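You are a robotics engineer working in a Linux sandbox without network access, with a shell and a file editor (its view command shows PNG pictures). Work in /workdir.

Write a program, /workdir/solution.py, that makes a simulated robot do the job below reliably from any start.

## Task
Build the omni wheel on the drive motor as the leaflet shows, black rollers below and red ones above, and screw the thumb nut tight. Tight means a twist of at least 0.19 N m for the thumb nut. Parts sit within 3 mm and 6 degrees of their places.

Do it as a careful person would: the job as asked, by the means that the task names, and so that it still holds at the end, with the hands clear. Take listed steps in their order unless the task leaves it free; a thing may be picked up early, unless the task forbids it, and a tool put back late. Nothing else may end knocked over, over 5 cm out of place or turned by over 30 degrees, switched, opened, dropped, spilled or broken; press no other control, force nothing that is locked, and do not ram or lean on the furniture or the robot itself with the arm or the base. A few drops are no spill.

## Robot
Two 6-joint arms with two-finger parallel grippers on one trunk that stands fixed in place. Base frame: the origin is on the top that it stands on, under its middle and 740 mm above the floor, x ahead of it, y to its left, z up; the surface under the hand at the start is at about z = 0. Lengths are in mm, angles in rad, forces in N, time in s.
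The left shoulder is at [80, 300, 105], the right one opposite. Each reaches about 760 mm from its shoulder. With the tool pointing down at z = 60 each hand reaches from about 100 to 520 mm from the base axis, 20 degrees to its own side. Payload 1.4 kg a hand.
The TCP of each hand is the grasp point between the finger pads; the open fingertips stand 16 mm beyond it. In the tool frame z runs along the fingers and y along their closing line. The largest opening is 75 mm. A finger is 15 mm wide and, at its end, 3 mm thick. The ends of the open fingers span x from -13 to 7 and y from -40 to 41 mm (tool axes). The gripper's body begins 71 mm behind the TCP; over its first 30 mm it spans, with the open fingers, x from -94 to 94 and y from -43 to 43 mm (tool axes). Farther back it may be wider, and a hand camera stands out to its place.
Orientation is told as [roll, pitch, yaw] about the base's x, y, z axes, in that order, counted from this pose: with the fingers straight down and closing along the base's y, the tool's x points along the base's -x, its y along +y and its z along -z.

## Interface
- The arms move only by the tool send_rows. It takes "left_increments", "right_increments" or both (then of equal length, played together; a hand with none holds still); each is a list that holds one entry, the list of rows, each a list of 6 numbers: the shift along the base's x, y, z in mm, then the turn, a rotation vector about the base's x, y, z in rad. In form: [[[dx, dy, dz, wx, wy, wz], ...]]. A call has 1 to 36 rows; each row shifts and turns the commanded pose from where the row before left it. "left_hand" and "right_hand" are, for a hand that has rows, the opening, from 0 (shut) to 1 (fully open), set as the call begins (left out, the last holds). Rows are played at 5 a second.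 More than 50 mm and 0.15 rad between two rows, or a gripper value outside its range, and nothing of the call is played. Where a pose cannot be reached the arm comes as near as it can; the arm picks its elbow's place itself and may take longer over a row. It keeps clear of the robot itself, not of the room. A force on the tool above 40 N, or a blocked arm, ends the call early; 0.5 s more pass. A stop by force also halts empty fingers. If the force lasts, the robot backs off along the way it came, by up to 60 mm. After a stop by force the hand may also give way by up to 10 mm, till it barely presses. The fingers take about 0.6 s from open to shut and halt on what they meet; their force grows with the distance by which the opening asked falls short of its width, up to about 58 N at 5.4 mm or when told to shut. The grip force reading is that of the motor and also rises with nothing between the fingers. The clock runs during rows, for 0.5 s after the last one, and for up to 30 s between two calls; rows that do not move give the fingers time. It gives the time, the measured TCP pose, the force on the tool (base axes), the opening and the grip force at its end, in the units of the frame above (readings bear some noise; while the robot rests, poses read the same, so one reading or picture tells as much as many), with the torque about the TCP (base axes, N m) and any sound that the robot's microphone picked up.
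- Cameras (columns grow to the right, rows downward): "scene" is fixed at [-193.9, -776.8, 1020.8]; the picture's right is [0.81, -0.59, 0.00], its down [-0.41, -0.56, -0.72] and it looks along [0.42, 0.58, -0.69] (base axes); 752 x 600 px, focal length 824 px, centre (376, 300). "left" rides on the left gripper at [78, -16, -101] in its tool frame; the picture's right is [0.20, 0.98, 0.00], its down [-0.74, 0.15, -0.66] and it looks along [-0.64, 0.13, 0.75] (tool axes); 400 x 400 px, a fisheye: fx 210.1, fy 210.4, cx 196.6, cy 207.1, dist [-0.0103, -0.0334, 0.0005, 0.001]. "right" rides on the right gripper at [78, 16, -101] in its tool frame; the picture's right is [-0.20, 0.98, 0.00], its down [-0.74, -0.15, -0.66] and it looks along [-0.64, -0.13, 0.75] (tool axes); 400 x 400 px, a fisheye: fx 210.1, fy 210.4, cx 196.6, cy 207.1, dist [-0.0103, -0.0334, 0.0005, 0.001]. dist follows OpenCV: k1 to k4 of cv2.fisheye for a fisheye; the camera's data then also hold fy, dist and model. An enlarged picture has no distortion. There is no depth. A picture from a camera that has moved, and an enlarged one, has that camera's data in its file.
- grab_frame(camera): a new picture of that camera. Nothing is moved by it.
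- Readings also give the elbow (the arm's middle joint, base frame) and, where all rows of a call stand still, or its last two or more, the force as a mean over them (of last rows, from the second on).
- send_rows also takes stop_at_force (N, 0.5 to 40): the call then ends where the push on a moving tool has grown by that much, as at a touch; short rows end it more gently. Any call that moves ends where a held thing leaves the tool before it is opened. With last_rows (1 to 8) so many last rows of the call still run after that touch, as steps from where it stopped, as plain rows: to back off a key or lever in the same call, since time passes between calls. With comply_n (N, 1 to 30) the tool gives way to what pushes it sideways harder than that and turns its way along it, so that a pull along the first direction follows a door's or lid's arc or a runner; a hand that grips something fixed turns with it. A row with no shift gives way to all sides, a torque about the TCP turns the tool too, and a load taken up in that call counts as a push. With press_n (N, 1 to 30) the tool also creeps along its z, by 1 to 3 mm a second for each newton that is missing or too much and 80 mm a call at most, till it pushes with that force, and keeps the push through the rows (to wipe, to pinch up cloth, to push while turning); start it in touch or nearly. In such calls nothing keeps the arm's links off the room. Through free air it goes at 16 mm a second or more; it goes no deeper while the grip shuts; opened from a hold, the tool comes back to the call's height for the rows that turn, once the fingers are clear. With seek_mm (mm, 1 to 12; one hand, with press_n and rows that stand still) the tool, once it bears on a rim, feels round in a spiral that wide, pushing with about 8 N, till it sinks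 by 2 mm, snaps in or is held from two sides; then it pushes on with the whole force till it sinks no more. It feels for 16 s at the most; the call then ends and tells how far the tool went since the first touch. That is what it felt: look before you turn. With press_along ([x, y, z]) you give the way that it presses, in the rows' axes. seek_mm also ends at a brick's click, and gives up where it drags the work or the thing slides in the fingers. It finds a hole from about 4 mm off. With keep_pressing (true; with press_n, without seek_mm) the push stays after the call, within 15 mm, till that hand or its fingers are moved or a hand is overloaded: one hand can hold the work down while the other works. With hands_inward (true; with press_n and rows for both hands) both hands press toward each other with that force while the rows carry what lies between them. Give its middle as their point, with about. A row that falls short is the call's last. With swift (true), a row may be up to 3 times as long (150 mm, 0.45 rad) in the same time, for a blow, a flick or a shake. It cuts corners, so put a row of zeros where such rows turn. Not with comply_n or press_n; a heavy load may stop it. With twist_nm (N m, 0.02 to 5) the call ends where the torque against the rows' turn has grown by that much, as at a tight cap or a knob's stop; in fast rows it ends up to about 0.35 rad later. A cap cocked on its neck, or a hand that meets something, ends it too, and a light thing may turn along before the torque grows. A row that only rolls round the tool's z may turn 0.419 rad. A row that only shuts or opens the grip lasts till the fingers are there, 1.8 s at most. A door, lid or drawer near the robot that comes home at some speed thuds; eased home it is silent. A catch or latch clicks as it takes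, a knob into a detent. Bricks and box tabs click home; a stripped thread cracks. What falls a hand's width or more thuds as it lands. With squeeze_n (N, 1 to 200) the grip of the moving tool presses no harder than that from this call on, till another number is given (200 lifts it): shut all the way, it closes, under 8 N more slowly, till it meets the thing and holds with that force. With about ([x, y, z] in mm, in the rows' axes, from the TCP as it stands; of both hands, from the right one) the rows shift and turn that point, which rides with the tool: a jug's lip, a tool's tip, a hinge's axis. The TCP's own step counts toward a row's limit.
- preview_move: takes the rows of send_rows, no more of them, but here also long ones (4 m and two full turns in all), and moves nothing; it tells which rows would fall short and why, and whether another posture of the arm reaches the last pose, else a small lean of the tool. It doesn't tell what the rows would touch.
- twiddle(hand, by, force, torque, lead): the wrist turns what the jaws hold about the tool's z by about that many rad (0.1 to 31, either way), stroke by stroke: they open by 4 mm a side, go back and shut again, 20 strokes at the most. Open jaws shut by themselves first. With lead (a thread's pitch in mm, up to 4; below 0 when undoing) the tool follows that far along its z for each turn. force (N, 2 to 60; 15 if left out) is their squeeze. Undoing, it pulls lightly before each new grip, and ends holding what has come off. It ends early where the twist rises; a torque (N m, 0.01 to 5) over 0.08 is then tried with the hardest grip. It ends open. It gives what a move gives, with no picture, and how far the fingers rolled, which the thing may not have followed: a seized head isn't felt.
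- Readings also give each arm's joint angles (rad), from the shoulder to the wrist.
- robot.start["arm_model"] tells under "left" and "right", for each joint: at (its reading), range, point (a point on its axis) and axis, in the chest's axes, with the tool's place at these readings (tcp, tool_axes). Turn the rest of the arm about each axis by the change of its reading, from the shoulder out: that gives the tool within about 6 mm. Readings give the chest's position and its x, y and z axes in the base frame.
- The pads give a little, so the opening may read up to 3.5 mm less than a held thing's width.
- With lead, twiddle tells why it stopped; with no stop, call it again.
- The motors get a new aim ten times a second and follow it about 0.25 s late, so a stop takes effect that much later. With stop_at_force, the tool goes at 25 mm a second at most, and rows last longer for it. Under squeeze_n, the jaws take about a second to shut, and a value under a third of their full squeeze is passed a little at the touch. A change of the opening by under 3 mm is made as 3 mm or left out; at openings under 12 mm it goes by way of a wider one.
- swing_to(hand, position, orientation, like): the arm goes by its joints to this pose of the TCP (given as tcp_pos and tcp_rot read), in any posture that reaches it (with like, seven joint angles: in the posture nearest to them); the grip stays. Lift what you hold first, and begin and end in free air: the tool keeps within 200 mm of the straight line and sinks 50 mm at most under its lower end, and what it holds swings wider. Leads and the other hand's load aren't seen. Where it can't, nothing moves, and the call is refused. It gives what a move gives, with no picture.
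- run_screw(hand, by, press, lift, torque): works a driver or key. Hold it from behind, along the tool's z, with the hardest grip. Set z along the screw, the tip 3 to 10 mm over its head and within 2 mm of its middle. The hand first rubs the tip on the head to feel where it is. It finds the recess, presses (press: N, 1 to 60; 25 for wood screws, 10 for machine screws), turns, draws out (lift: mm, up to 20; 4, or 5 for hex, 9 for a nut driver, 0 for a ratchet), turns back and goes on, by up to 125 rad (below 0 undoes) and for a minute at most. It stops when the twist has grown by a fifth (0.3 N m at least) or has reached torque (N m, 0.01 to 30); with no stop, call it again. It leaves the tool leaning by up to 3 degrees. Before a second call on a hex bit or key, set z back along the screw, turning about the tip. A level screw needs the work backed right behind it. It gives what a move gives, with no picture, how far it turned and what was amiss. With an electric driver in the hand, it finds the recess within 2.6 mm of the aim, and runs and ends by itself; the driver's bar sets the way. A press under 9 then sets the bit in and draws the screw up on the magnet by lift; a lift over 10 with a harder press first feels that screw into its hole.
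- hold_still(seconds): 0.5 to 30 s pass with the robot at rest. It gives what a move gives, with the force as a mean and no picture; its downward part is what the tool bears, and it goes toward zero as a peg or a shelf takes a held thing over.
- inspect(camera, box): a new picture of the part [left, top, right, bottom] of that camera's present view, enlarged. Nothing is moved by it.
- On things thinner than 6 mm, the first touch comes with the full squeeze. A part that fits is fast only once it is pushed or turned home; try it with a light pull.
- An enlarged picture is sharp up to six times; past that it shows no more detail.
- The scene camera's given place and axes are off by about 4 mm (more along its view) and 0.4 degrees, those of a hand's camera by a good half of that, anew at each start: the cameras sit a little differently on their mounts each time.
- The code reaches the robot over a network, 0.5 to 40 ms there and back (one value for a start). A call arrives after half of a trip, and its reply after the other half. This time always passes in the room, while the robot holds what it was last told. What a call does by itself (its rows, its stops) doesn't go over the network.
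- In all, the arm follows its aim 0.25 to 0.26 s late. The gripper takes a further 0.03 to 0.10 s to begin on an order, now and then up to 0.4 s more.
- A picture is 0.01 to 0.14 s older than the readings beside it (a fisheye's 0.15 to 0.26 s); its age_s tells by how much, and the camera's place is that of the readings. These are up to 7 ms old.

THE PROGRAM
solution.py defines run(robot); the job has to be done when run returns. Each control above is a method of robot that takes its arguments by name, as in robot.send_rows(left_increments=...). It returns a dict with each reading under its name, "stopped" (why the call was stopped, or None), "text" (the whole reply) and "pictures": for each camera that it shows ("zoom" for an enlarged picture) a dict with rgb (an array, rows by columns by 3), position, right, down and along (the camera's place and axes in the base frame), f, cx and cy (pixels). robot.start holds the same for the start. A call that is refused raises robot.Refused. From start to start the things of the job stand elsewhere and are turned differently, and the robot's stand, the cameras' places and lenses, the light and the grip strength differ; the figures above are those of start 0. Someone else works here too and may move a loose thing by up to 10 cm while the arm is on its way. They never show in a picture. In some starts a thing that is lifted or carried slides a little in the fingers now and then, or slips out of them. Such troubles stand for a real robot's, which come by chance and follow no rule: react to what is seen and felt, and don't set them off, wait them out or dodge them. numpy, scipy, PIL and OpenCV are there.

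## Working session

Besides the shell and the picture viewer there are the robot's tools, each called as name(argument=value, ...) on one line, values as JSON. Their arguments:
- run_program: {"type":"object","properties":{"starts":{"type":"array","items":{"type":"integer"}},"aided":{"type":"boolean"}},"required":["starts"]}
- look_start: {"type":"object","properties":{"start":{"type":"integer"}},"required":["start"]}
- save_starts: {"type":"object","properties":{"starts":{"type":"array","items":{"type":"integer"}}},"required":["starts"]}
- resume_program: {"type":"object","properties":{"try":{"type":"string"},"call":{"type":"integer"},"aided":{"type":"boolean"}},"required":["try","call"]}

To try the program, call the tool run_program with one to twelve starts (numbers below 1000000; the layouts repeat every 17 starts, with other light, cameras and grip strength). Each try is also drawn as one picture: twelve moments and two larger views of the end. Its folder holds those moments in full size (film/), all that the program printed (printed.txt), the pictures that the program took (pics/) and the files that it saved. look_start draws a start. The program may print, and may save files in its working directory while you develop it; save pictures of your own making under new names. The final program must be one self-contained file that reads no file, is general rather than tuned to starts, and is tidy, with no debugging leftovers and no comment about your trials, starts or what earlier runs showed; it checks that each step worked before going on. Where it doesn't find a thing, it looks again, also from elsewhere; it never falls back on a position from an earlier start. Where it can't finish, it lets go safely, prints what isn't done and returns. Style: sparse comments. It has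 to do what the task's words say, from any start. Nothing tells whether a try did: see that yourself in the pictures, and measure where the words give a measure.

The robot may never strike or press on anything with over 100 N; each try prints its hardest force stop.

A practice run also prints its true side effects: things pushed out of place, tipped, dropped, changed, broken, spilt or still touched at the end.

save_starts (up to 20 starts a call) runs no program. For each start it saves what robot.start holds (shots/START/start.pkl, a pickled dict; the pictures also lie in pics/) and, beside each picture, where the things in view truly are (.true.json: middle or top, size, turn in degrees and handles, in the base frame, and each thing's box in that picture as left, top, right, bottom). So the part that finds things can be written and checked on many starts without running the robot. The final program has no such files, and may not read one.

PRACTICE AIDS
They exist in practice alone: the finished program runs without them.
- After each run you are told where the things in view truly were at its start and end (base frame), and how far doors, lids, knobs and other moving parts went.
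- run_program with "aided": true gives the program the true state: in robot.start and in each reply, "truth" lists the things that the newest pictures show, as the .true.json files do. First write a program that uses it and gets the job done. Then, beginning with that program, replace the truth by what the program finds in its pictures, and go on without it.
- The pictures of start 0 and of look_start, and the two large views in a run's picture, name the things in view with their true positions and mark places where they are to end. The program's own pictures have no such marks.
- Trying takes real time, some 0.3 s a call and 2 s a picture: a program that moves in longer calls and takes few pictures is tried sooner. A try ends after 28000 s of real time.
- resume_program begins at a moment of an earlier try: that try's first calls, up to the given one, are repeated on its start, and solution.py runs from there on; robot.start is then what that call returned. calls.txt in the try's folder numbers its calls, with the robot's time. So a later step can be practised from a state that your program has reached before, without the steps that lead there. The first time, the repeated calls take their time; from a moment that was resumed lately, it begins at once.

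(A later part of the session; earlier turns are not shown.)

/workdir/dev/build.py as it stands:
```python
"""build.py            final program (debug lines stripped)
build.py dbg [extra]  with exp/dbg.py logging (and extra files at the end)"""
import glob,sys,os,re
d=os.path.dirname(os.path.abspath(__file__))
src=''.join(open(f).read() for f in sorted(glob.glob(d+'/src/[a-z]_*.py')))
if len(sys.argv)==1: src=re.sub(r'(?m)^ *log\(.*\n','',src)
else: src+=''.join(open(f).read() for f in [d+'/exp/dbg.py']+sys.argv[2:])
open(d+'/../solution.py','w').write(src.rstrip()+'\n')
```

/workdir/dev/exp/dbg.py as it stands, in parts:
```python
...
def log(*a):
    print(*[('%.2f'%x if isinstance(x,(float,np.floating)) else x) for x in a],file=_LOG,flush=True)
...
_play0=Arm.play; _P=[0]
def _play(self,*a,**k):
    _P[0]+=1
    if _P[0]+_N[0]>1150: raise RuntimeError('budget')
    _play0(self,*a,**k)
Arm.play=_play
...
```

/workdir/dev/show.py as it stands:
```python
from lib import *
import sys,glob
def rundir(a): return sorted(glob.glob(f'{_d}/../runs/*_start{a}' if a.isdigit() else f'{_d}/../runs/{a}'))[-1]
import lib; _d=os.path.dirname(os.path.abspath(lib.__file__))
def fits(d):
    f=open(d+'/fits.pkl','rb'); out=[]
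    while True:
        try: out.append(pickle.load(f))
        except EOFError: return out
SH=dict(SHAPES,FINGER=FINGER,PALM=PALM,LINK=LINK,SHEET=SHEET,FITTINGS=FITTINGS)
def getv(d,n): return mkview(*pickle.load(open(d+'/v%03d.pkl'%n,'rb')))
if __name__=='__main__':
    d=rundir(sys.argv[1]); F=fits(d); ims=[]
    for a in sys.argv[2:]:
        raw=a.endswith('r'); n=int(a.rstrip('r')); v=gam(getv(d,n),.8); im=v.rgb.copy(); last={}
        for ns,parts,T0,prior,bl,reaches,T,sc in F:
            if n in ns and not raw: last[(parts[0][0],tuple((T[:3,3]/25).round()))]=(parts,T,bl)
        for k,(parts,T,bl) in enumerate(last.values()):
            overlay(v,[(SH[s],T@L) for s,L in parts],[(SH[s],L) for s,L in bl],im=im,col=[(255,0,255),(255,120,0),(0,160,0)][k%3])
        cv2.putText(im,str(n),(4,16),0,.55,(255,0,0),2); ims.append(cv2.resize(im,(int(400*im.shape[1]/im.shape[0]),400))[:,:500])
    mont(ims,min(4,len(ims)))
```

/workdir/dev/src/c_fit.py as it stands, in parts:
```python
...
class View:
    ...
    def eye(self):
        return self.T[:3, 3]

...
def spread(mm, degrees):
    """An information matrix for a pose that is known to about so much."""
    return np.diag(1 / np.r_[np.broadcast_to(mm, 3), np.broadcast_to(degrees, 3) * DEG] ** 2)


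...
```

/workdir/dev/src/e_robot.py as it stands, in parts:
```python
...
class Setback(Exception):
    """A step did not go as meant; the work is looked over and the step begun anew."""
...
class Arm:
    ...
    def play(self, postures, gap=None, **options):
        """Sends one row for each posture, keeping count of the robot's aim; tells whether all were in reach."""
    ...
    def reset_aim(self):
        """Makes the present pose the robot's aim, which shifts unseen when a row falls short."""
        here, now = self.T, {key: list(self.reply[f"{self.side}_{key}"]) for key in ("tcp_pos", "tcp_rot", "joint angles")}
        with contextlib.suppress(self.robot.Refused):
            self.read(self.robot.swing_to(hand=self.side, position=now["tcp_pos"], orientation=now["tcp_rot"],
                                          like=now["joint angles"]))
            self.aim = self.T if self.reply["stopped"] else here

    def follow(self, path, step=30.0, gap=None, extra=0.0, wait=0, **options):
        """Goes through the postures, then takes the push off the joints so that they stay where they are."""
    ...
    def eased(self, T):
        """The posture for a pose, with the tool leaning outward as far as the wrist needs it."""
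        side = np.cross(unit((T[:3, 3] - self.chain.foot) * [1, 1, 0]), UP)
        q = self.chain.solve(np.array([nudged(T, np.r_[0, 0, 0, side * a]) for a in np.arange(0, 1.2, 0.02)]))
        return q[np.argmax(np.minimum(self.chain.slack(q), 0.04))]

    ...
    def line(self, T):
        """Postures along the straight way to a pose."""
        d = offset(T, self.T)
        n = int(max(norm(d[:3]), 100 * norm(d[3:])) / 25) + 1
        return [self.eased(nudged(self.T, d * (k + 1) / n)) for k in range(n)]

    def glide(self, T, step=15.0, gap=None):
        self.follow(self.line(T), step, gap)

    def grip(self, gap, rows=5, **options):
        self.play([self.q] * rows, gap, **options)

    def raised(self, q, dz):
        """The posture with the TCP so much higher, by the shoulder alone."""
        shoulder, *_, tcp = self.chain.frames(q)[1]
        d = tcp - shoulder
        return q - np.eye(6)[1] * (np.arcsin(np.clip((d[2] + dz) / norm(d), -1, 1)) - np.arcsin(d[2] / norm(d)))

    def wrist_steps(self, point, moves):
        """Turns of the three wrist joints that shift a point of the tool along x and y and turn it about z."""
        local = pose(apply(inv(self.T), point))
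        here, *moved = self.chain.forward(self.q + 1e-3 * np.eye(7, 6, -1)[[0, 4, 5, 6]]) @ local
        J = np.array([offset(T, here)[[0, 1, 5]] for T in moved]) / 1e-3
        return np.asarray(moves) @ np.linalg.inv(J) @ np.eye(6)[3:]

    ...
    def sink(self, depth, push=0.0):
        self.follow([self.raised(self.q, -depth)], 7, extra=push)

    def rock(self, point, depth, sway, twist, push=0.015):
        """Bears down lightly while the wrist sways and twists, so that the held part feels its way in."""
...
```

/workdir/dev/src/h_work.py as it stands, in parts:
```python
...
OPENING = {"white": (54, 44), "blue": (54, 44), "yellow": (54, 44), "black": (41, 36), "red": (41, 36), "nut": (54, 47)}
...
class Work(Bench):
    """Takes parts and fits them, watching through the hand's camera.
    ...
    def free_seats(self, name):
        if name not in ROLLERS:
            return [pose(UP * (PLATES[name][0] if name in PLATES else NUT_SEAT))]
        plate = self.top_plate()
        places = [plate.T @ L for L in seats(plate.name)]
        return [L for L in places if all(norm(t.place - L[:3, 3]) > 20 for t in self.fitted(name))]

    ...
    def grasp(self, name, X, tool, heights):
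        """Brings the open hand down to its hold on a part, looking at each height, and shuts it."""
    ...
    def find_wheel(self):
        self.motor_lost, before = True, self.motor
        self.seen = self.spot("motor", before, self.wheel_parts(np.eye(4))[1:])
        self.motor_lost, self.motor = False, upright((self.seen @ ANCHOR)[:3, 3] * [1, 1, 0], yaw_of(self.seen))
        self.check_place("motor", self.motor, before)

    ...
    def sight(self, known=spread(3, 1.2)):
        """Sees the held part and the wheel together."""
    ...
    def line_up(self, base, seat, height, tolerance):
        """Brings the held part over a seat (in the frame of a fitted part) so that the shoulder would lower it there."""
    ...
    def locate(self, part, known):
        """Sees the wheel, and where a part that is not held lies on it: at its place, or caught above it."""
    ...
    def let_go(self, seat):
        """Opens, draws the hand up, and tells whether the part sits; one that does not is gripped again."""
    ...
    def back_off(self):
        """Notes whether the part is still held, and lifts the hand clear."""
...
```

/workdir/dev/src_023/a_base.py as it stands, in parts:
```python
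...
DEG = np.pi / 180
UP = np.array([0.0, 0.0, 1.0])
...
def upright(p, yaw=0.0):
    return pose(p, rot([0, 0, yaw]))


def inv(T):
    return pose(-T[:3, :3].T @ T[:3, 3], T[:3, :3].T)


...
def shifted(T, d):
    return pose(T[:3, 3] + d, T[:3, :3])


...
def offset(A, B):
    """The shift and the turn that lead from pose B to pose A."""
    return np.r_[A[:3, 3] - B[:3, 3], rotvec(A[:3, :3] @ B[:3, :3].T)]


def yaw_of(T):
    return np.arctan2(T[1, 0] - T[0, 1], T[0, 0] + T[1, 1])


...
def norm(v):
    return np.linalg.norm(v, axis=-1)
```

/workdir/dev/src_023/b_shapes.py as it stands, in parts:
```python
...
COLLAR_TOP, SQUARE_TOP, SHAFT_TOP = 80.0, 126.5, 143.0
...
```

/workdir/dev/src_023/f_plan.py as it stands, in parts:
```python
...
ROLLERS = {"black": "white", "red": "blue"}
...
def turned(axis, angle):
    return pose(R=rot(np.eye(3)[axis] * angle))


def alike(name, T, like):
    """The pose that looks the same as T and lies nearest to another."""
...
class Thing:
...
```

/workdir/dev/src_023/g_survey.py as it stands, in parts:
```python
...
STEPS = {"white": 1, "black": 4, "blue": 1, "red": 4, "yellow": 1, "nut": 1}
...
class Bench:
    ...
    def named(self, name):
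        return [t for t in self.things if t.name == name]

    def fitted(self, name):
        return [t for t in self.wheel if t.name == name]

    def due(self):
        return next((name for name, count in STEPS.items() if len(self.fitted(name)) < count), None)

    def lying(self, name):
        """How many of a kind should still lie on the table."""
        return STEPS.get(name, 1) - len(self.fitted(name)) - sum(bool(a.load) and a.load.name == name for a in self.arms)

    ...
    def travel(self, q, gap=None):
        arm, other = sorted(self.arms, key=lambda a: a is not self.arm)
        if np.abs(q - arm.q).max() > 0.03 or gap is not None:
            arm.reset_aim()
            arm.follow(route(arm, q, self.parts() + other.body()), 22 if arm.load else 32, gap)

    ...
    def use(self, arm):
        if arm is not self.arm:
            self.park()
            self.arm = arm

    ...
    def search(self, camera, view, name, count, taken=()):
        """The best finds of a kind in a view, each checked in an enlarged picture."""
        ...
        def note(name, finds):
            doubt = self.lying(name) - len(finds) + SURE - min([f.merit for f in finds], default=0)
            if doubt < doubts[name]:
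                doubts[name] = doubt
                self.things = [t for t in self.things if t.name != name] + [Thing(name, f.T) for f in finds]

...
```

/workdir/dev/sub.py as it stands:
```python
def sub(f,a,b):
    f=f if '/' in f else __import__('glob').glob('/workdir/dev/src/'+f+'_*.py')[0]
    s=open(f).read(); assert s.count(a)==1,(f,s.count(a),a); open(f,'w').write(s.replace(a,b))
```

View /tmp/m.png

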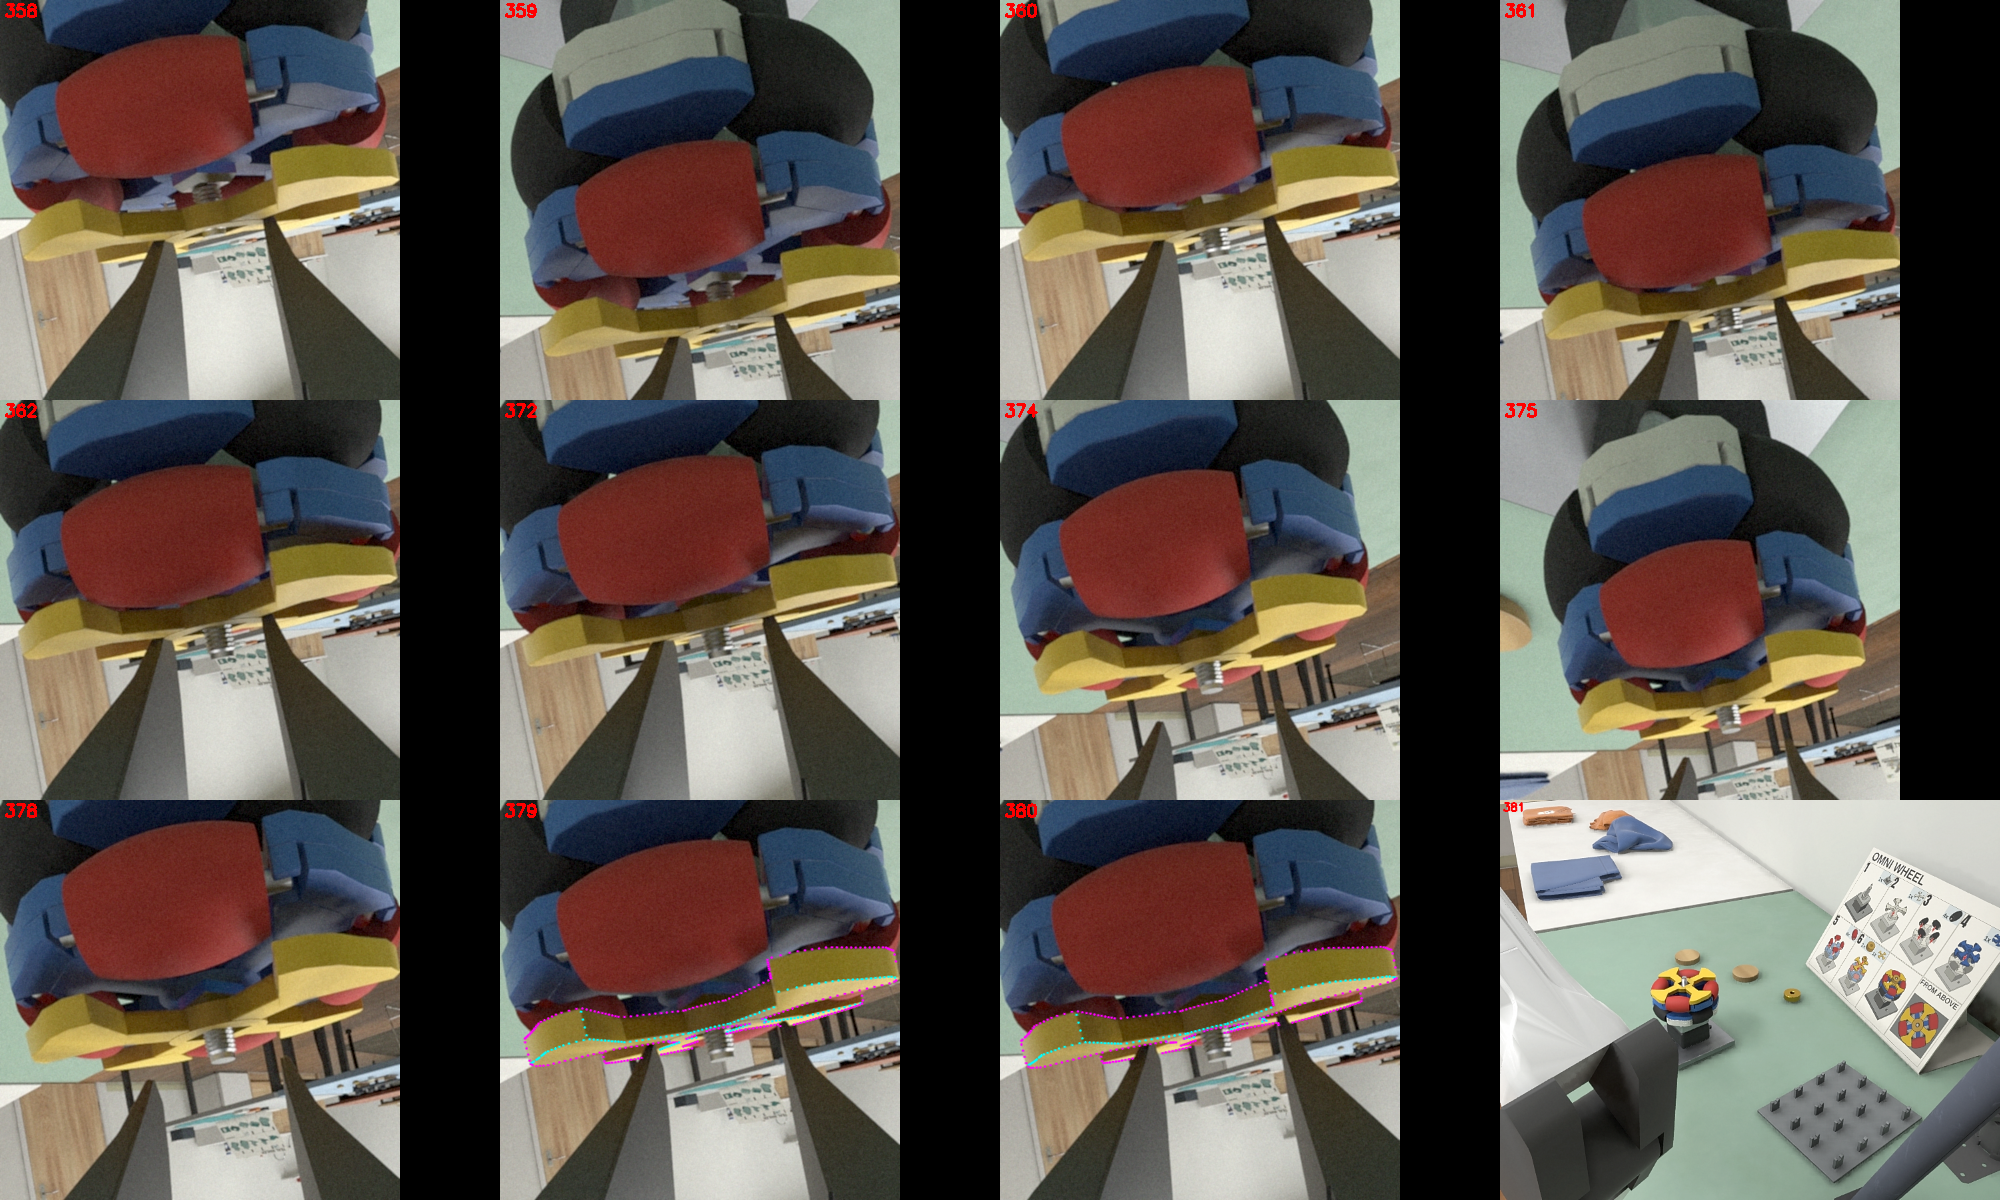

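```bash
cd /workdir/dev; python3 - <<'EOF'
from sub import sub
sub('/workdir/dev/exp/dbg.py',"    _play0(self,*a,**k)","    return _play0(self,*a,**k)")
sub('/workdir/dev/exp/dbg.py',">1150",">1500")
EOF
cat > pl.py <<'EOF'
import glob,re,sys,collections
C=collections.Counter()
for d in sorted(sum((glob.glob('/workdir/runs/%s_start*'%r) for r in sys.argv[1:]),[])):
    seq=[]; name=None
    def flush():
        if not seq: return
        C[name,len(seq)]+=1
        if len(seq)>3 or (name=='yellow' and len(seq)>2): print(d[14:],name,pitch,' | '.join(seq))
    for l in open(d+'/log.txt'):
        if l.startswith('ADD'): flush(); seq=[]; name=l.split()[1]
        if l.startswith('PLAN'): pitch=l.split()[5]
        if l.startswith('plate left'):
            v=[float(x) for x in re.findall(r'-?\d+\.\d*',l.split('[')[1].split(']')[0])]; seq.append('%.1f (%.1f %.1f y%.1f)'%(v[2],v[0],v[1],v[5]))
    flush()
print(sorted(C.items()))
EOF
python3 pl.py 021 022 023 024
```

```text
021_start61 yellow 50.00 7.3 (-0.3 -0.6 y-0.6) | 4.6 (2.2 1.3 y-0.1) | 3.6 (1.5 0.9 y0.5) | 2.7 (1.1 0.5 y0.4)
021_start61 yellow 50.00 5.8 (0.2 0.2 y-0.9) | 3.3 (1.2 0.7 y0.1) | 2.5 (0.8 0.5 y0.1)
022_start95 yellow 50.00 7.6 (0.9 0.5 y-0.1) | 3.2 (0.8 0.3 y0.4) | -0.2 (0.5 0.5 y0.6)
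023_start107 blue 35.00 30.0 (0.2 0.1 y0.1) | 21.5 (0.1 0.5 y-0.2) | 5.7 (0.4 -0.2 y-0.7) | -0.4 (-0.6 0.7 y0.4)
024_start112 yellow 50.00 7.4 (-1.2 -0.5 y0.4) | 5.4 (1.6 0.4 y-0.5) | 5.7 (2.0 0.4 y-0.2) | 6.3 (2.9 0.6 y0.6) | 7.0 (3.3 1.7 y2.1) | 6.5 (3.1 2.4 y2.8) | 6.4 (2.9 2.4 y2.9)
024_start129 yellow 50.00 7.8 (-0.3 0.1 y-0.4) | 5.5 (1.6 1.6 y-0.1) | 4.8 (2.0 1.3 y-0.2) | 4.1 (1.5 1.0 y0.4) | 3.8 (1.3 0.6 y-0.1) | 3.6 (1.4 0.5 y-0.7) | 3.8 (1.6 0.5 y-1.1)
[(('blue', 2), 28), (('blue', 3), 18), (('blue', 4), 1), (('white', 2), 46), (('white', 3), 2), (('yellow', 1), 33), (('yellow', 2), 16), (('yellow', 3), 2), (('yellow', 4), 1), (('yellow', 7), 2)]
```

```bash
cd /workdir/runs; grep -n "SETBACK\|^ADD red\|^PLAN red\|^spot\|^SURVEY" 024_start114/log.txt | sed -n '/ADD red/,$p' | cut -c1-160 | head -50; echo; grep -B12 -A3 "SETBACK" 024_start118/log.txt | cut -c1-150
```

```text
647:ADD red call 318 t 406.90 cpu 120.09
648:PLAN red 3.59 right pitch 25.00 [-6.   0.   8.2] [ 31.7 -33.3 116.5]
653:spot red 0.80 107 [-24.2   6.5  -3.    1.9   0.2   3.2]
654:SETBACK the red lies elsewhere
656:ADD red call 324 t 431.50 cpu 129.53
657:PLAN red 1.99 right pitch 15.00 [-4.5  0.   9.1] [ 31.7 -33.3 116.5]
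671:spot rack 0.86 162 [   4.8   -1.    -0.5    1.5    1.3 -179.9]
672:SETBACK the red lies elsewhere
674:ADD red call 329 t 445.00 cpu 135.65
675:PLAN red 9.48 right pitch 10.00 [-3.7  0.   9.5] [ 31.7 -33.3 116.5]
679:spot red 0.81 97 [-26.   -0.1   1.2   1.9  -1.3   0.3]
695:spot motor 0.70 400 [ 1.5  8.9 -0.4  1.2 -0.   1.9]
761:ADD red call 381 t 525.10 cpu 164.37
762:PLAN red 6.57 right pitch 25.00 [-11.    0.    8.2] [-32.9 -32.1 116.5]
766:spot red 0.80 108 [-13.7  -3.2  -1.4   1.1  -0.1   2.1]
782:spot motor 0.70 381 [ 0.9 -0.8 -0.5 -0.2 -0.9 -0.8]
818:ADD red call 415 t 584.00 cpu 190.47
819:PLAN red 10.16 right pitch 25.00 [-6.   0.   8.2] [ 32.9  32.2 116.5]
823:spot red 0.81 105 [-20.4   7.3  -2.    2.5  -1.1   1. ]
850:spot motor 0.67 361 [ 5.2 -4.6  0.1 -1.2 -0.5 -0.5]
886:ADD red call 457 t 649.00 cpu 209.67
887:PLAN red 0.06 right pitch 10.00 [-3.7  0.   9.5] [-31.8  33.2 116.5]
899:spot rack 0.80 333 [  -3.8    7.5    2.3   -3.4   -0.1 -179.5]
900:SETBACK the red lies elsewhere
902:ADD red call 462 t 665.90 cpu 215.62
903:PLAN red 1.04 right pitch 15.00 [-4.5  0.   9.1] [-31.8  33.2 116.5]
913:spot rack 0.91 155 [  2.7  -6.6  -0.9  -1.4  -1.1 179. ]
914:SETBACK the red lies elsewhere
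916:ADD red call 467 t 677.60 cpu 219.57
917:PLAN red 1.55 right pitch 20.00 [-5.3  0.   8.7] [-31.8  33.2 116.5]
927:spot rack 0.80 334 [  -1.3    7.2    2.6   -1.1    0.3 -179.4]
928:SETBACK the red lies elsewhere
930:ADD red call 472 t 690.00 cpu 223.81
931:PLAN red 4.02 right pitch 5.00 [-1.1  0.  10.1] [-31.8  33.2 116.5]
935:spot rack 0.71 316 [-0.9 -9.   0.2  0.8  0.6 -0.6]
967:spot motor 0.63 303 [-5.1  6.7  0.3  0.7  0.5  1.6]
1004:spot yellow 0.81 474 [17.8  6.3 10.1  0.1 -1.7  2.6]
1020:spot motor 0.70 251 [  1.  -10.6   1.7  -1.3  -0.8  -1.1]
1061:spot nut 0.90 119 [ -4.4 -11.8  -2.   -1.8  -3.1  -1.6]
1089:spot motor 0.66 270 [ 7.2 -1.6  3.4 -1.1 -1.7  0.8]
1145:spot motor 0.65 270 [-5.3 -1.3  0.6 -1.2  0.4 -0.1]
1153:spot motor 0.68 264 [ 1.3 -4.3  2.7 -1.2 -0.3  0.6]
1160:spot motor 0.67 262 [ 5.  -2.3  2.6 -1.4 -1.4 -0.8]

  fit [14] white s 0.15 n 544 d [-0.1  0.1 -0.4 -1.2  0.8 -0. ]
  fit [14] white s 0.15 n 549 d [-0.4 -0.   0.1 -0.1  0.2 -0.2]
  fit [14] white s 0.14 n 682 d [-2.1  0.8  3.1 -3.3  6.3 -2.3]
  fit [14] white s 0.14 n 682 d [-0.6  0.   0.6 -0.4  0.1 -0.2]
spot white 0.65 621 [11.3 10.1 -1.5  1.6  1.1  2.2]
  fit [15] white s 0.74 n 673 d [ 0.1  0.  -0.1 -0.2 -0.2 -0.2]
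pick 20 [ 11.4   9.2 -37.    1.    0.5   1.9]
  mv left 15.00 0.00 None [878.0, -252.1, 2367.3, 891.6, 1779.9, 884.1] [-34.6, 29.8, 54.5, -78.5, -0.6, -18.9] [2.5, 7.6, 0.7, -3.8, 1.5, -4.3] [0.0,
  fit [16] white s 0.04 n 628 d [-1.7 -0.6 -0.2 -0.1 -0.2  0.3]
  fit [16] white s 0.06 n 580 d [ 0.3 -1.4  0.5 -2.3 -0.6 -2.2]
  fit [16] white s 0.05 n 580 d [-0.1 -0.3 -0.2 -0.1  0.4 -0.2]
  fit [16] white s 0.05 n 586 d [ 0.   0.   0.  -0.1 -0.1 -0. ]
SETBACK the white is out of sight
  mv left 10 0.00 None [880.9, -285.3, 2214.5, 1081.8, 1781.2, 878.1] [0.0, -15.6, -79.4, 95.0, 0.0, 0.0] [-3.3, -8.9, 3.2, -1.8, 0.5, -2.7] [0.0, 1.0
  mv left 32 0.00 None [-436.1, -457.8, 1413.8, 1485.5, 1571.0, 0.2] [-1312.5, -163.7, -803.7, 405.6, -210.7, -875.1] [-9.3, -8.0, -6.6, -0.3, -8.7, -
  fit [18] rack s 0.89 n 554 d [ 0.2 -0.2 -0.5 -0.1 -0.   0. ]
```

```bash
cd /workdir/runs; grep -n "^SURVEY" 024_start114/log.txt | sed 's/array//g; s/  */ /g' | cut -c1-900; grep -n "^seat\|^search.*\(rack\|red\|black\)\|^doubts" 024_start114/log.txt | cut -c1-170 | head -70; grep -n "^PLAN black\|^spot \(rack\|black\)" 024_start114/log.txt | cut -c1-120
```

```text
198:SURVEY 19s motor [358.9 -0.9] 60.62 ('leaflet', ([ 652., -134., 0.]), -84) ('white', ([316., 166., 2.]), 87) ('blue', ([293., 381., -1.]), -6) ('yellow', ([456., 246., 4.]), 82) ('red', ([ 383., -197., 21.]), 75) ('red', ([ 488., -234., 21.]), 74) ('red', ([ 315., -276., 21.]), 75) ('red', ([ 411., -301., 21.]), 75) ('nut', ([507., 116., 0.]), 0) ('rack', ([ 379., -246., 0.]), 76) ('black', ([ 441., -308., 22.]), 76) ('black', ([ 344., -284., 22.]), 76) ('black', ([ 415., -209., 22.]), 76) ('black', ([ 318., -184., 22.]), 76)
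15:search scene rack rough [ 287.5 -207.5] merit 0.17 216 at [ 292.2 -210.3   -0.1] -> [ 292.2 -210.3    0. ] 162.62 0.18
18:search scene rack rough [ 335. -220.] merit 0.44 204 at [ 348.5 -241.6   -0.1] -> [ 348.5 -241.6    0. ] -108.05 0.60
21:search scene rack rough [ 345.  -242.5] merit 0.44 203 at [ 348.8 -241.8   -0.5] -> [ 348.8 -241.8    0. ] 72.10 0.59
36:search scene black rough [-237.5   50. ] merit 0.34 192 at [-236.3   52.9   21.2] -> [-236.3   52.9   21. ] 118.87 0.12
39:search scene black rough [ 170. -170.] merit 0.29 189 at [ 173.2 -176.9   21.3] -> [ 173.2 -176.9   21. ] 107.92 0.38
42:search scene black rough [ 402.5 -315. ] merit 0.76 168 at [ 406.6 -309.5   18.3] -> [ 406.6 -309.5   21. ] 73.24 0.77
45:search scene black rough [-110.  -307.5] merit 0.21 192 at [-112.5 -297.5   20.6] -> [-112.5 -297.5   21. ] 106.50 0.06
48:search scene black rough [ 310.  -287.5] merit 0.40 169 at [ 311.8 -286.3   20.9] -> [ 311.8 -286.3   21. ] 179.88 0.16
51:search scene black rough [-115.  -272.5] merit 0.26 136 at [-117.8 -263.8   21.1] -> [-117.8 -263.8   21. ] 18.16 0.37
57:search scene red rough [ 262.5 -265. ] merit 0.76 174 at [ 264.8 -265.    18.5] -> [ 264.8 -265.    21. ] 72.70 0.73
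60:search scene red rough [ 357.5 -295. ] merit 0.75 172 at [ 359.5 -295.    18.2] -> [ 359.5 -295.    21. ] 72.90 0.81
73:doubts {'white': -0.24, 'black': 2.82, 'blue': -0.26, 'red': 1.83, 'yellow': -0.3, 'nut': 1.58, 'motor': 9.0}
77:search left rack rough [ 387.5 -270. ] merit 0.71 452 at [ 394.5 -264.2    0.6] -> [ 394.3 -263.9    0. ] 168.95 4.90
80:seat -45 -75 black 0.29
83:seat -45 -25 black 0.18
86:seat -45 25 black 0.30
89:seat -45 75 red 0.18
92:seat 45 -75 black 0.27
95:seat 45 -25 black 0.23
98:seat 45 25 black 0.26
101:seat 45 75 red 0.16
107:search left black rough [ 475. -350.] merit 0.52 164 at [ 487.9 -378.     2.1] -> [ 491.9 -384.8   21. ] 117.19 0.07
110:search left black rough [ 145.  -557.5] merit 0.00 0 at [ 145.  -557.5   21. ] -> [ 145.  -557.5   21. ] 105.00 0.00
113:search left black rough [ 377.5 -320. ] merit 0.61 171 at [ 384.2 -335.2    7. ] -> [ 386.9 -341.2   21. ] 68.36 4.23
116:search left black rough [ 127.5 -472.5] merit 0.00 0 at [ 127.5 -472.5   21. ] -> [ 127.5 -472.5   21. ] 15.00 0.00
119:search left black rough [ 110. -425.] merit 0.00 0 at [ 110. -425.   21.] -> [ 110. -425.   21.] 105.00 0.00
122:search left black rough [ 462.5 -307.5] merit 0.43 136 at [ 463.8 -308.3   23.3] -> [ 463.2 -307.4   21. ] 38.77 3.50
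125:search left red rough [ 320. -295.] merit 0.79 195 at [ 315.8 -279.5   27.7] -> [ 314.6 -276.3   21. ] 74.83 0.75
128:search left red rough [ 497.5 -252.5] merit 0.79 105 at [ 489.7 -235.7   25.3] -> [ 488.4 -234.1   21. ] 73.70 3.17
131:search left red rough [ 427.5 -332.5] merit 0.77 180 at [ 413.2 -304.2   29.3] -> [ 411.4 -300.8   21. ] 74.76 2.45
134:search left red rough [ 400.  -227.5] merit 0.81 179 at [ 385.9 -200.9   29.7] -> [ 383.4 -196.8   21. ] 74.75 1.42
138:doubts {'white': -0.24, 'black': 2.82, 'blue': -0.26, 'red': -0.19, 'yellow': -0.3, 'nut': -0.33, 'motor': -0.12}
142:search left rack rough [382.5  87.5] merit 0.27 284 at [379.6  86.3   2.4] -> [377.7  87.8   0. ] 128.68 8.52
145:search left rack rough [462.5 197.5] merit 0.12 410 at [467.7 189.4  -2. ] -> [469.4 188.8   0. ] 76.88 8.81
148:search left rack rough [910. 120.] merit 0.33 176 at [911.8 121.9  -1.2] -> [912.2 121.8   0. ] -0.38 3.23
151:search left black rough [335.   37.5] merit 0.20 126 at [328.4  45.7  28.3] -> [324.2  51.1  21. ] 43.53 0.15
154:search left black rough [385.  30.] merit 0.16 173 at [377.6  35.   25.1] -> [375.2  37.5  21. ] 154.73 3.11
157:search left black rough [290.  367.5] merit 0.14 189 at [286.1 366.5  17.6] -> [291.4 369.2  21. ] 160.55 21.46
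160:search left black rough [712.5 227.5] merit 0.23 58 at [692.1 232.7  32.2] -> [686.4 233.3  21. ] 141.49 2.79
163:search left black rough [350.    2.5] merit 0.20 38 at [343.6   8.9  25.9] -> [341.2  12.2  21. ] 72.71 2.07
166:search left black rough [817.5 197.5] merit 0.21 33 at [787.4 205.6  32.3] -> [782.5 206.2  21. ] 46.07 4.68
167:doubts {'white': -0.24, 'black': 2.82, 'blue': -0.26, 'red': -0.19, 'yellow': -0.3, 'nut': -0.33, 'motor': -0.12}
172:search right rack rough [ 382.5 -247.5] merit 0.80 422 at [ 380.6 -246.1    1.1] -> [ 379.3 -246.1    0. ] 75.84 0.31
175:seat -45 -75 black 0.81
178:seat -45 -25 red 0.89
181:seat -45 25 black 0.79
184:seat -45 75 red 0.89
187:seat 45 -75 red 0.83
190:seat 45 -25 black 0.79
193:seat 45 25 red 0.84
196:seat 45 75 black 0.86
197:doubts {'white': -0.24, 'black': -0.79, 'blue': -0.26, 'red': -0.19, 'yellow': -0.3, 'nut': -0.33, 'motor': -0.12}
301:PLAN black 4.16 right pitch 30.00 [-1.7  0.   7.7] [46.  -0.3 88.5]
305:spot rack 0.79 358 [ 4.3 -0.2 -0.2  0.9 -1.4 -0.2]
389:PLAN black 10.30 right pitch 15.00 [0.5 0.  9.1] [ -0.9 -46.   88.5]
393:spot rack 0.74 512 [-7.2 -0.8 -0.1  1.7 -0.7 -0.4]
451:PLAN black 10.61 right pitch 20.00 [-10.3   0.    8.7] [ 0.2 46.  88.5]
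455:spot rack 0.75 341 [ 3.7 -2.7 -1.7  1.8 -0.9  0.5]
508:PLAN black 9.01 right pitch 5.00 [-1.1  0.  10.1] [-46.   -0.   88.5]
512:spot rack 0.74 418 [-3.4 -2.4 -0.3  0.8  0.8 -0. ]
671:spot rack 0.86 162 [   4.8   -1.    -0.5    1.5    1.3 -179.9]
899:spot rack 0.80 333 [  -3.8    7.5    2.3   -3.4   -0.1 -179.5]
913:spot rack 0.91 155 [  2.7  -6.6  -0.9  -1.4  -1.1 179. ]
927:spot rack 0.80 334 [  -1.3    7.2    2.6   -1.1    0.3 -179.4]
935:spot rack 0.71 316 [-0.9 -9.   0.2  0.8  0.6 -0.6]
```

```bash
cd /workdir/dev; python3 show.py 024_start118 14r 15 16r 17r; sed -n '/^SURVEY/p' ../runs/024_start118/log.txt | sed 's/array//g; s/  */ /g' | cut -c1-250
```

```text
SURVEY 5s motor [341.9 51.6] 152.33 ('leaflet', ([641., 96., 0.]), -91) ('rack', ([ 359., -171., 0.]), 102) ('white', ([181., 138., -1.]), -1) ('black', ([ 442., -198., 22.]), 102) ('black', ([ 344., -220., 22.]), 102) ('black', ([ 373., -121., 22.])
SURVEY 3s motor [341.9 51.6] 152.33 ('leaflet', ([641., 96., 0.]), -91) ('rack', ([ 359., -171., 0.]), 102) ('white', ([119., 110., -1.]), 0) ('black', ([ 442., -198., 22.]), 102) ('black', ([ 344., -220., 22.]), 102) ('black', ([ 373., -121., 22.]),
```

View /tmp/m.png

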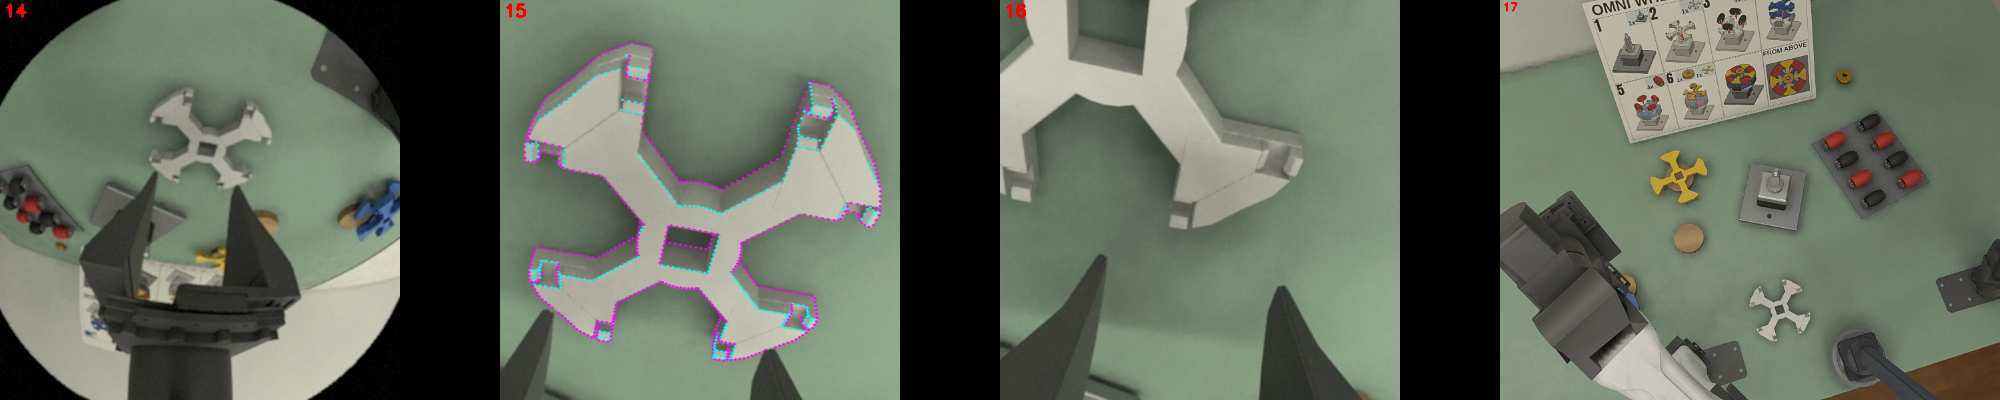

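```bash
cd /workdir/dev; cp -r src src_024; cat > e1.py <<'EOF'
from sub import sub
# rack bookkeeping
sub('f','''    return T @ turned(2, np.round(yaw_of(inv(T) @ like) / (np.pi / 2)) * np.pi / 2)
''','''    period = np.pi if name == "rack" else np.pi / 2
    return T @ turned(2, np.round(yaw_of(inv(T) @ like) / period) * period)
''')
sub('g','''            stand = next((t.T @ turned(2, np.pi * round(yaw_of(inv(t.T) @ rack_.T) / np.pi))
                          for t in self.named("rack")), rack_.T)
''','''            stand = next((alike("rack", t.T, rack_.T) for t in self.named("rack")), rack_.T)
''')
sub('g','''            if doubts[name] > 0:
                finds = rollers.get(name, [])
                if len(finds) < self.lying(name):
                    finds += self.search(camera, view, name, self.lying(name) - len(finds), taken * (name in ROLLERS))
                note(name, finds)
''','''            finds = rollers.get(name, [])
            if doubts[name] > 0 and len(finds) < self.lying(name):
                finds += self.search(camera, view, name, self.lying(name) - len(finds), taken * (name in ROLLERS))
            if finds:
                note(name, finds)
''')
sub('h','change = (Y if riders else alike(name, Y, before)) @ inv(base.T)','change = alike(base.name, Y, base.T) @ inv(base.T)')
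# a part left on the wheel
sub('g','''        self.motor, self.motor_lost = None, True
''','''        self.motor, self.motor_lost, self.loose = None, True, None
''')
sub('g','''        return STEPS.get(name, 1) - len(self.fitted(name)) - sum(bool(a.load) and a.load.name == name for a in self.arms)
''','''        elsewhere = [*self.wheel, *(arm.load for arm in self.arms), self.loose and self.loose.part]
        return STEPS[name] - sum(thing.name == name for thing in elsewhere if thing)
''')
sub('h','''Plan = collections.namedtuple("Plan", "cost arm thing seat tool turn", defaults=[None] * 5)
''','''Plan = collections.namedtuple("Plan", "cost arm thing seat tool turn", defaults=[None] * 5)
Loose = collections.namedtuple("Loose", "arm part left_at tool")  # let go on the wheel, but not yet seen to sit
''')
sub('h','''        """Opens, draws the hand up, and tells whether the part sits; one that does not is gripped again."""
        arm, load, held = self.arm, self.arm.load, self.arm.held()
        part, leeway = Thing(load.name, seat), 2 if load.name == "nut" else 1
        arm.grip(OPENING[part.name][1], 4)
        arm.load = None
        arm.glide(shifted(arm.T, 25 * UP), 8)
        for _ in range(2):
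            lies = self.locate(part, spread(4, 5))
            error = offset(lies, seat)
            if norm(error[:3]) < 2.5 * leeway and norm(error[3:]) < 5 * DEG * leeway:
                self.wheel.append(part)
''','''        arm, load = self.arm, self.arm.load
        self.loose, arm.load = Loose(arm, Thing(load.name, seat), inv(self.seen) @ arm.held(), inv(load.T)), None
        arm.grip(OPENING[load.name][1], 4)
        arm.glide(shifted(arm.T, 25 * UP), 8)
        return self.sits(self.loose)

    def look_again(self):
        """Goes back to the loose part; if it is not seen now, it will be sought on the table."""
        arm, part, left_at, tool = loose = self.loose
        self.use(arm)
        self.travel(arm.eased(shifted(self.motor @ left_at @ tool, 45 * UP)), OPENING[part.name][1])
        self.find_wheel()
        self.loose = None
        if self.sits(loose):
            return True
        self.back_off()
        return False

    def sits(self, loose):
        """Tells whether a part that was let go sits in its place; one that does not is gripped again."""
        arm, part, left_at, tool = loose
        leeway = 2 if part.name == "nut" else 1
        for _ in range(2):
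            lies = self.locate(part, spread(4, 5))
            self.loose, error = loose, offset(lies, part.T)
            if norm(error[:3]) < 2.5 * leeway and norm(error[3:]) < 5 * DEG * leeway:
                self.loose = None
                self.wheel.append(part)
''')
sub('h','''        self.grasp(part.name, alike(part.name, self.seen @ lies, held), inv(load.T), (12, 0, 0))
        return False
''','''        self.grasp(part.name, self.seen @ alike(part.name, lies, left_at), tool, 12)
        self.loose = None
        return False
''')
sub('h','''    def grasp(self, name, X, tool, heights):
        """Brings the open hand down to its hold on a part, looking at each height, and shuts it."""
        arm = self.arm
        for height in heights:
''','''    def grasp(self, name, X, tool, hover):
        """Brings the open hand over a part and then down to its hold, looking after each move, and shuts it."""
        arm = self.arm
        for height in (hover, 0, 0, 0, 0, 0):
''')
sub('h','plan.tool, (20, 0, 0, 0, 0, 0))','plan.tool, 20)')
sub('h','''        places = self.free_seats(name)
        self.use(max(''','''        if self.loose and self.look_again():
            return
        places = self.free_seats(name)
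        self.use(max(''')
sub('h','''        """Notes whether the part is still held, and lifts the hand clear."""''','''        """Notes whether the part is still held, and lifts the hand clear, with a held part off the shaft."""''')
sub('h','''            arm.grip(arm.gap + 10, 3)
        arm.glide(shifted(arm.T, 45 * UP), 10)
''','''            arm.grip(arm.gap + 10, 3)
        on_shaft = arm.load and norm((arm.held() - self.motor)[:2, 3]) < 30
        arm.glide(shifted(arm.T, max(45, SHAFT_TOP + 20 - arm.held()[2, 3] if on_shaft else 0) * UP), 10)
''')
# plates
sub('h','''        arm.sink(self.line_up(base, at(123), 10, 0.9) + min(123 - level, 8), 0.005)
        for tries in range(10):
            self.sight()
            left = self.lies(base, at(level))[2, 3]
''','''        for tries in range(12):
            if tries % 4 == 0:
                arm.sink(self.line_up(base, at(123), 10, 0.9) + min(123 - level, 8), 0.005)
            self.sight()
            left = self.lies(base, at(level))[2, 3]
            aside = offset(self.seen @ base.T @ at(level + left), arm.held())[[0, 1, 5]]
''')
sub('h','''            if (left < 1.5 or tries in (6, 9)) and self.let_go(upright(level * UP, yaw_of(base.T))):
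                return
            if left + level < 121.5 and left > 9 and tries < 3:
                arm.follow(arm.line(shifted(arm.T, -left * UP)), 5, extra=0.003)
            else:
                arm.rock(arm.held()[:3, 3], np.clip(left, 2, 6), 1.5, 3 * DEG)
''','''            if left < 1.5 or tries % 4 == 3 and norm(aside[:2]) < 2.2:
                if self.let_go(upright(level * UP, yaw_of(base.T))):
                    return
            elif left + level < 121.5 and left > 9:
                arm.follow(arm.line(shifted(arm.T, -left * UP)), 5, extra=0.003)
            elif tries % 4 < 3:
                arm.rock(np.clip(left, 2, 6), 3 * DEG, aside)
''')
sub('h','arm.rock(arm.held()[:3, 3], 4, 1.5, 0)','arm.rock(4, 0, np.zeros(3))')
sub('e','''    def rock(self, point, depth, sway, twist, push=0.015):
        """Bears down lightly while the wrist sways and twists, so that the held part feels its way in."""
        t = np.arange(31) * np.pi / 5
        size = np.minimum(t / np.pi, 1) * np.minimum(t[::-1] / np.pi, 1)
        steps = self.wrist_steps(point, np.c_[sway * np.cos(t), sway * np.sin(t), twist * np.sin(0.7 * t)] * size[:, None])
        steps += self.lag * np.clip(np.gradient(steps, axis=0) / 0.001, -1, 1)
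        down = self.raised(self.q, -depth) + np.eye(6)[1] * (self.lag[1] + push)
        self.play([*(down + steps), down, down])
''','''    def rock(self, depth, twist, aside):
        """Bears down lightly while the wrist sways, twists and moves aside, so that the held part feels its way in."""
        t = np.arange(31) * np.pi / 5
        rise = np.minimum(t / np.pi, 1)[:, None]
        sway = np.c_[1.5 * np.cos(t), 1.5 * np.sin(t), twist * np.sin(0.7 * t)]
        steps = self.wrist_steps(self.held()[:3, 3], rise * (aside + sway * rise[::-1]))
        path = self.raised(self.q, -depth) + np.eye(6)[1] * (self.lag[1] + 0.015) + steps
        self.play([*(path + self.lag * np.clip(np.gradient(steps, axis=0) / 0.001, -1, 1)), path[-1], path[-1]])
''')
EOF
python3 e1.py; ls exp; sed -n '/def fit_plate/,/def fit_roller/p' src/h_work.py; grep -n "yellow" ../runs/024_start112/calls.txt | head -3; sed -n '1,3p;690,700p' ../runs/024_start112/calls.txt | cut -c1-200
```

```text
common.py
dbg.py
e1.py
e10.py
e11.py
e12.py
e13.py
e2.py
e3.py
e4.py
e5.py
e6.py
e7.py
e8.py
e9.py
    def fit_plate(self, seat, turn):
        """Lowers the plate on the square of the shaft, and rocks it where it catches."""
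        arm, level, base = self.arm, seat[2, 3], self.top_plate()
        at = lambda z: pose((z - base.place[2]) * UP) @ turn
        self.bring(pose(140 * UP) @ turn)
        self.line_up(base, at(140), 13, 1.5)
        for tries in range(12):
            if tries % 4 == 0:
                arm.sink(self.line_up(base, at(123), 10, 0.9) + min(123 - level, 8), 0.005)
            self.sight()
            left = self.lies(base, at(level))[2, 3]
            aside = offset(self.seen @ base.T @ at(level + left), arm.held())[[0, 1, 5]]
            log('plate left', left, o6(offset(self.lies(base, at(level)), np.eye(4))), 'read', arm.T[2, 3], arm.reply[arm.side + '_wrist_force'])
            if left < 1.5 or tries % 4 == 3 and norm(aside[:2]) < 2.2:
                if self.let_go(upright(level * UP, yaw_of(base.T))):
                    return
            elif left + level < 121.5 and left > 9:
                arm.follow(arm.line(shifted(arm.T, -left * UP)), 5, extra=0.003)
            elif tries % 4 < 3:
                arm.rock(np.clip(left, 2, 6), 3 * DEG, aside)
        raise Setback("the " + arm.load.name + " plate does not go home")

    def fit_roller(self, place, turn):
1 0.0 s inspect
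2 2.2 s send_rows
3 5.1 s send_rows
690 786.7 s swing_to
691 789.4 s send_rows
692 789.4 s grab_frame
693 789.7 s inspect
694 789.9 s inspect
695 790.1 s inspect
696 791.0 s swing_to
697 793.2 s send_rows
698 793.9 s swing_to
699 797.2 s send_rows
700 797.2 s grab_frame
```

```bash
cd /workdir/dev; python3 - <<'EOF'
from sub import sub
sub('h','''        self.line_up(base, at(140), 13, 1.5)
''','''        self.line_up(base, at(140), 13, 1.5)
        left = np.inf
''')
sub('h','''            left = self.lies(base, at(level))[2, 3]
''','''            left, before = self.lies(base, at(level))[2, 3], left
''')
sub('h','elif left + level < 121.5 and left > 9:','elif left + level < 121.5 and 9 < left < before - 1.5:')
sub('h','''"""Lowers the plate on the square of the shaft, and rocks it where it catches."""''','''"""Lowers the plate on the square of the shaft; where it catches, it is rocked, let go, or lined up anew."""''')
EOF
cat exp/e13.py | head -40; ls ../runs | grep -v "_start" | head; awk '$2>=668.5 && $2<=672' ../runs/024_start112/calls.txt;  grep "^ADD yellow" ../runs/024_start129/log.txt
```

```text
def run(robot):
    w=Work(robot); a=w.arms[1]; w.arm=a
    def show(tag,q):
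        print(tag,'err',((a.q-q)*1e3).round(),o6(offset(a.T,a.chain.forward(q))))
    def centre(q):
        a.play([q+LAG*k*(-1)**i for i,k in enumerate(np.linspace(1.8,0,8)) for _ in (0,1,2,3)]+[q]*3)
    def sync():
        t=a.reply['time']; a.read(robot.swing_to(hand='right',position=list(a.reply['right_tcp_pos']),orientation=list(a.reply['right_tcp_rot']),like=list(a.reply['right_joint angles']))); print('swing took',a.reply['time']-t,o6(offset(a.T,T0)))
    a.glide(shifted(a.T,[-80,0,80]),30); q0=a.q.copy(); centre(q0); show('start',q0)
    for row in ([0.14,0,0,0,0,0.00044],[0,0.1,0,0,0,-0.001],[0,0,0.04,0,0,0]):
        for _ in range(3): a.read(robot.send_rows(right_increments=[[row]*36]))
        a.aim=nudged(a.aim,np.array(row)*108); centre(q0); show(str(row),q0)
    T0=a.T; sync(); a.aim=T0; centre(q0); show('synced',q0)
    a.read(robot.send_rows(right_increments=[[[0,0,40,0,0,0]]*4])); show('too high',q0); print([l[:200] for l in a.reply['text'].split('\n') if not l.startswith(('left_','right_','time','chest'))])
    T0=a.T; sync(); a.aim=T0; centre(a.q.copy()); a.follow([q0]); centre(q0); show('back',q0)
606 669.8 s send_rows
607 670.6 s swing_to
ADD yellow call 591 t 723.30 cpu 130.52
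```

```bash
cd /workdir/dev; cat > exp/r1.py <<'EOF'

UPTO='yellow'; STOP='nut'
_run0=run
def run(robot):
    s=robot.start
    print([k for k in s if not k.startswith(('left','right'))], list(s.get('pictures',{})))
    s['pictures']={c: robot.grab_frame(camera=c)['pictures'][c] for c in ('scene','left','right')}
    _run0(robot)
_init0=Work.__init__
def _init(self,robot):
    _init0(self,robot)
    for a in self.arms: a.reset_aim()
    while self.due()!=UPTO:
        n=self.due(); self.wheel.append(Thing(n,self.free_seats(n)[0]))
Work.__init__=_init
_add1=Work.add
def _add2(self,name):
    if name==STOP: self.failures=99; raise Setback('stop')
    _add1(self,name)
Work.add=_add2
EOF
python3 build.py dbg exp/r1.py; export OMP_NUM_THREADS=1; python3 mock.py 10 red; awk '$2>=722.5 && $2<=724' ../runs/024_start129/calls.txt
```

```text
The wheel is built and the nut is tight.
10 {'rows': 204, 't': 446.7999999999989, 'swing': 18, 'pic': 131}
625 723.3 s send_rows
```

resume_program(try="024_start112", call=606)

```text
start 112: the program ran to its end; ended at 821 s after 114 calls; force stops 0; side effects: none; picture: runs/025_start112/film.png
truly, at the start (base frame, mm): drive motor middle [481.0, 47.0, 72.0], turned 103.0 degrees; white star plate middle [413.0, -182.0, 6.0], turned -49.0 degrees; blue star plate middle [694.0, 124.0, 14.0], turned 43.0 degrees; yellow star plate middle [666.0, -149.0, 18.0], turned -172.0 degrees; black roller middle [231.0, -28.0, 22.0], turned -166.0 degrees; black roller middle [155.0, -99.0, 22.0], turned -166.0 degrees; black roller middle [255.0, -125.0, 22.0], turned -166.0 degrees; black roller middle [180.0, -196.0, 22.0], turned -166.0 degrees; red roller middle [143.0, -50.0, 22.0], turned -166.0 degrees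; red roller middle [243.0, -77.0, 22.0], turned -166.0 degrees; red roller middle [167.0, -147.0, 22.0], turned -166.0 degrees; red roller middle [267.0, -174.0, 22.0], turned -166.0 degrees; thumb nut middle [536.0, -201.0, 8.0], turned -72.0 degrees; wheel leaflet middle [439.0, -389.0, 133.0], turned 179.0 degrees; roller rack middle [205.0, -112.0, 13.0], turned -166.0 degrees; round block middle [666.0, -149.0, 7.0], turned -172.0 degrees
truly, at the end (base frame, mm): drive motor middle [481.0, 47.0, 72.0], turned 103.0 degrees; white star plate middle [481.0, 47.0, 86.0], turned 12.0 degrees; blue star plate middle [481.0, 47.0, 106.0], turned 11.0 degrees; yellow star plate middle [481.0, 47.0, 124.0], turned -169.0 degrees; black roller middle [471.0, 92.0, 89.0], turned 11.0 degrees; black roller middle [489.0, 3.0, 89.0], turned -168.0 degrees; black roller middle [435.0, 39.0, 89.0], turned -78.0 degrees; red roller middle [506.0, 86.0, 117.0], turned -34.0 degrees; red roller middle [519.0, 22.0, 117.0], turned -124.0 degrees; red roller middle [455.0, 9.0, 117.0], turned -34.0 degrees; red roller middle [442.0, 73.0, 117.0], turned 56.0 degrees; thumb nut middle [536.0, -201.0, 8.0], turned -72.0 degrees; wheel leaflet middle [439.0, -389.0, 133.0], turned 179.0 degrees; roller rack middle [205.0, -111.0, 13.0], turned -166.0 degrees
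['stopped', 'text', 'time', 'chest position', 'chest axes', 'pictures', 'arm_model'] []
Setback: the yellow is not gripped
Setback: stop
Not done: the nut is not tight; parts not fitted: 1 nut
```

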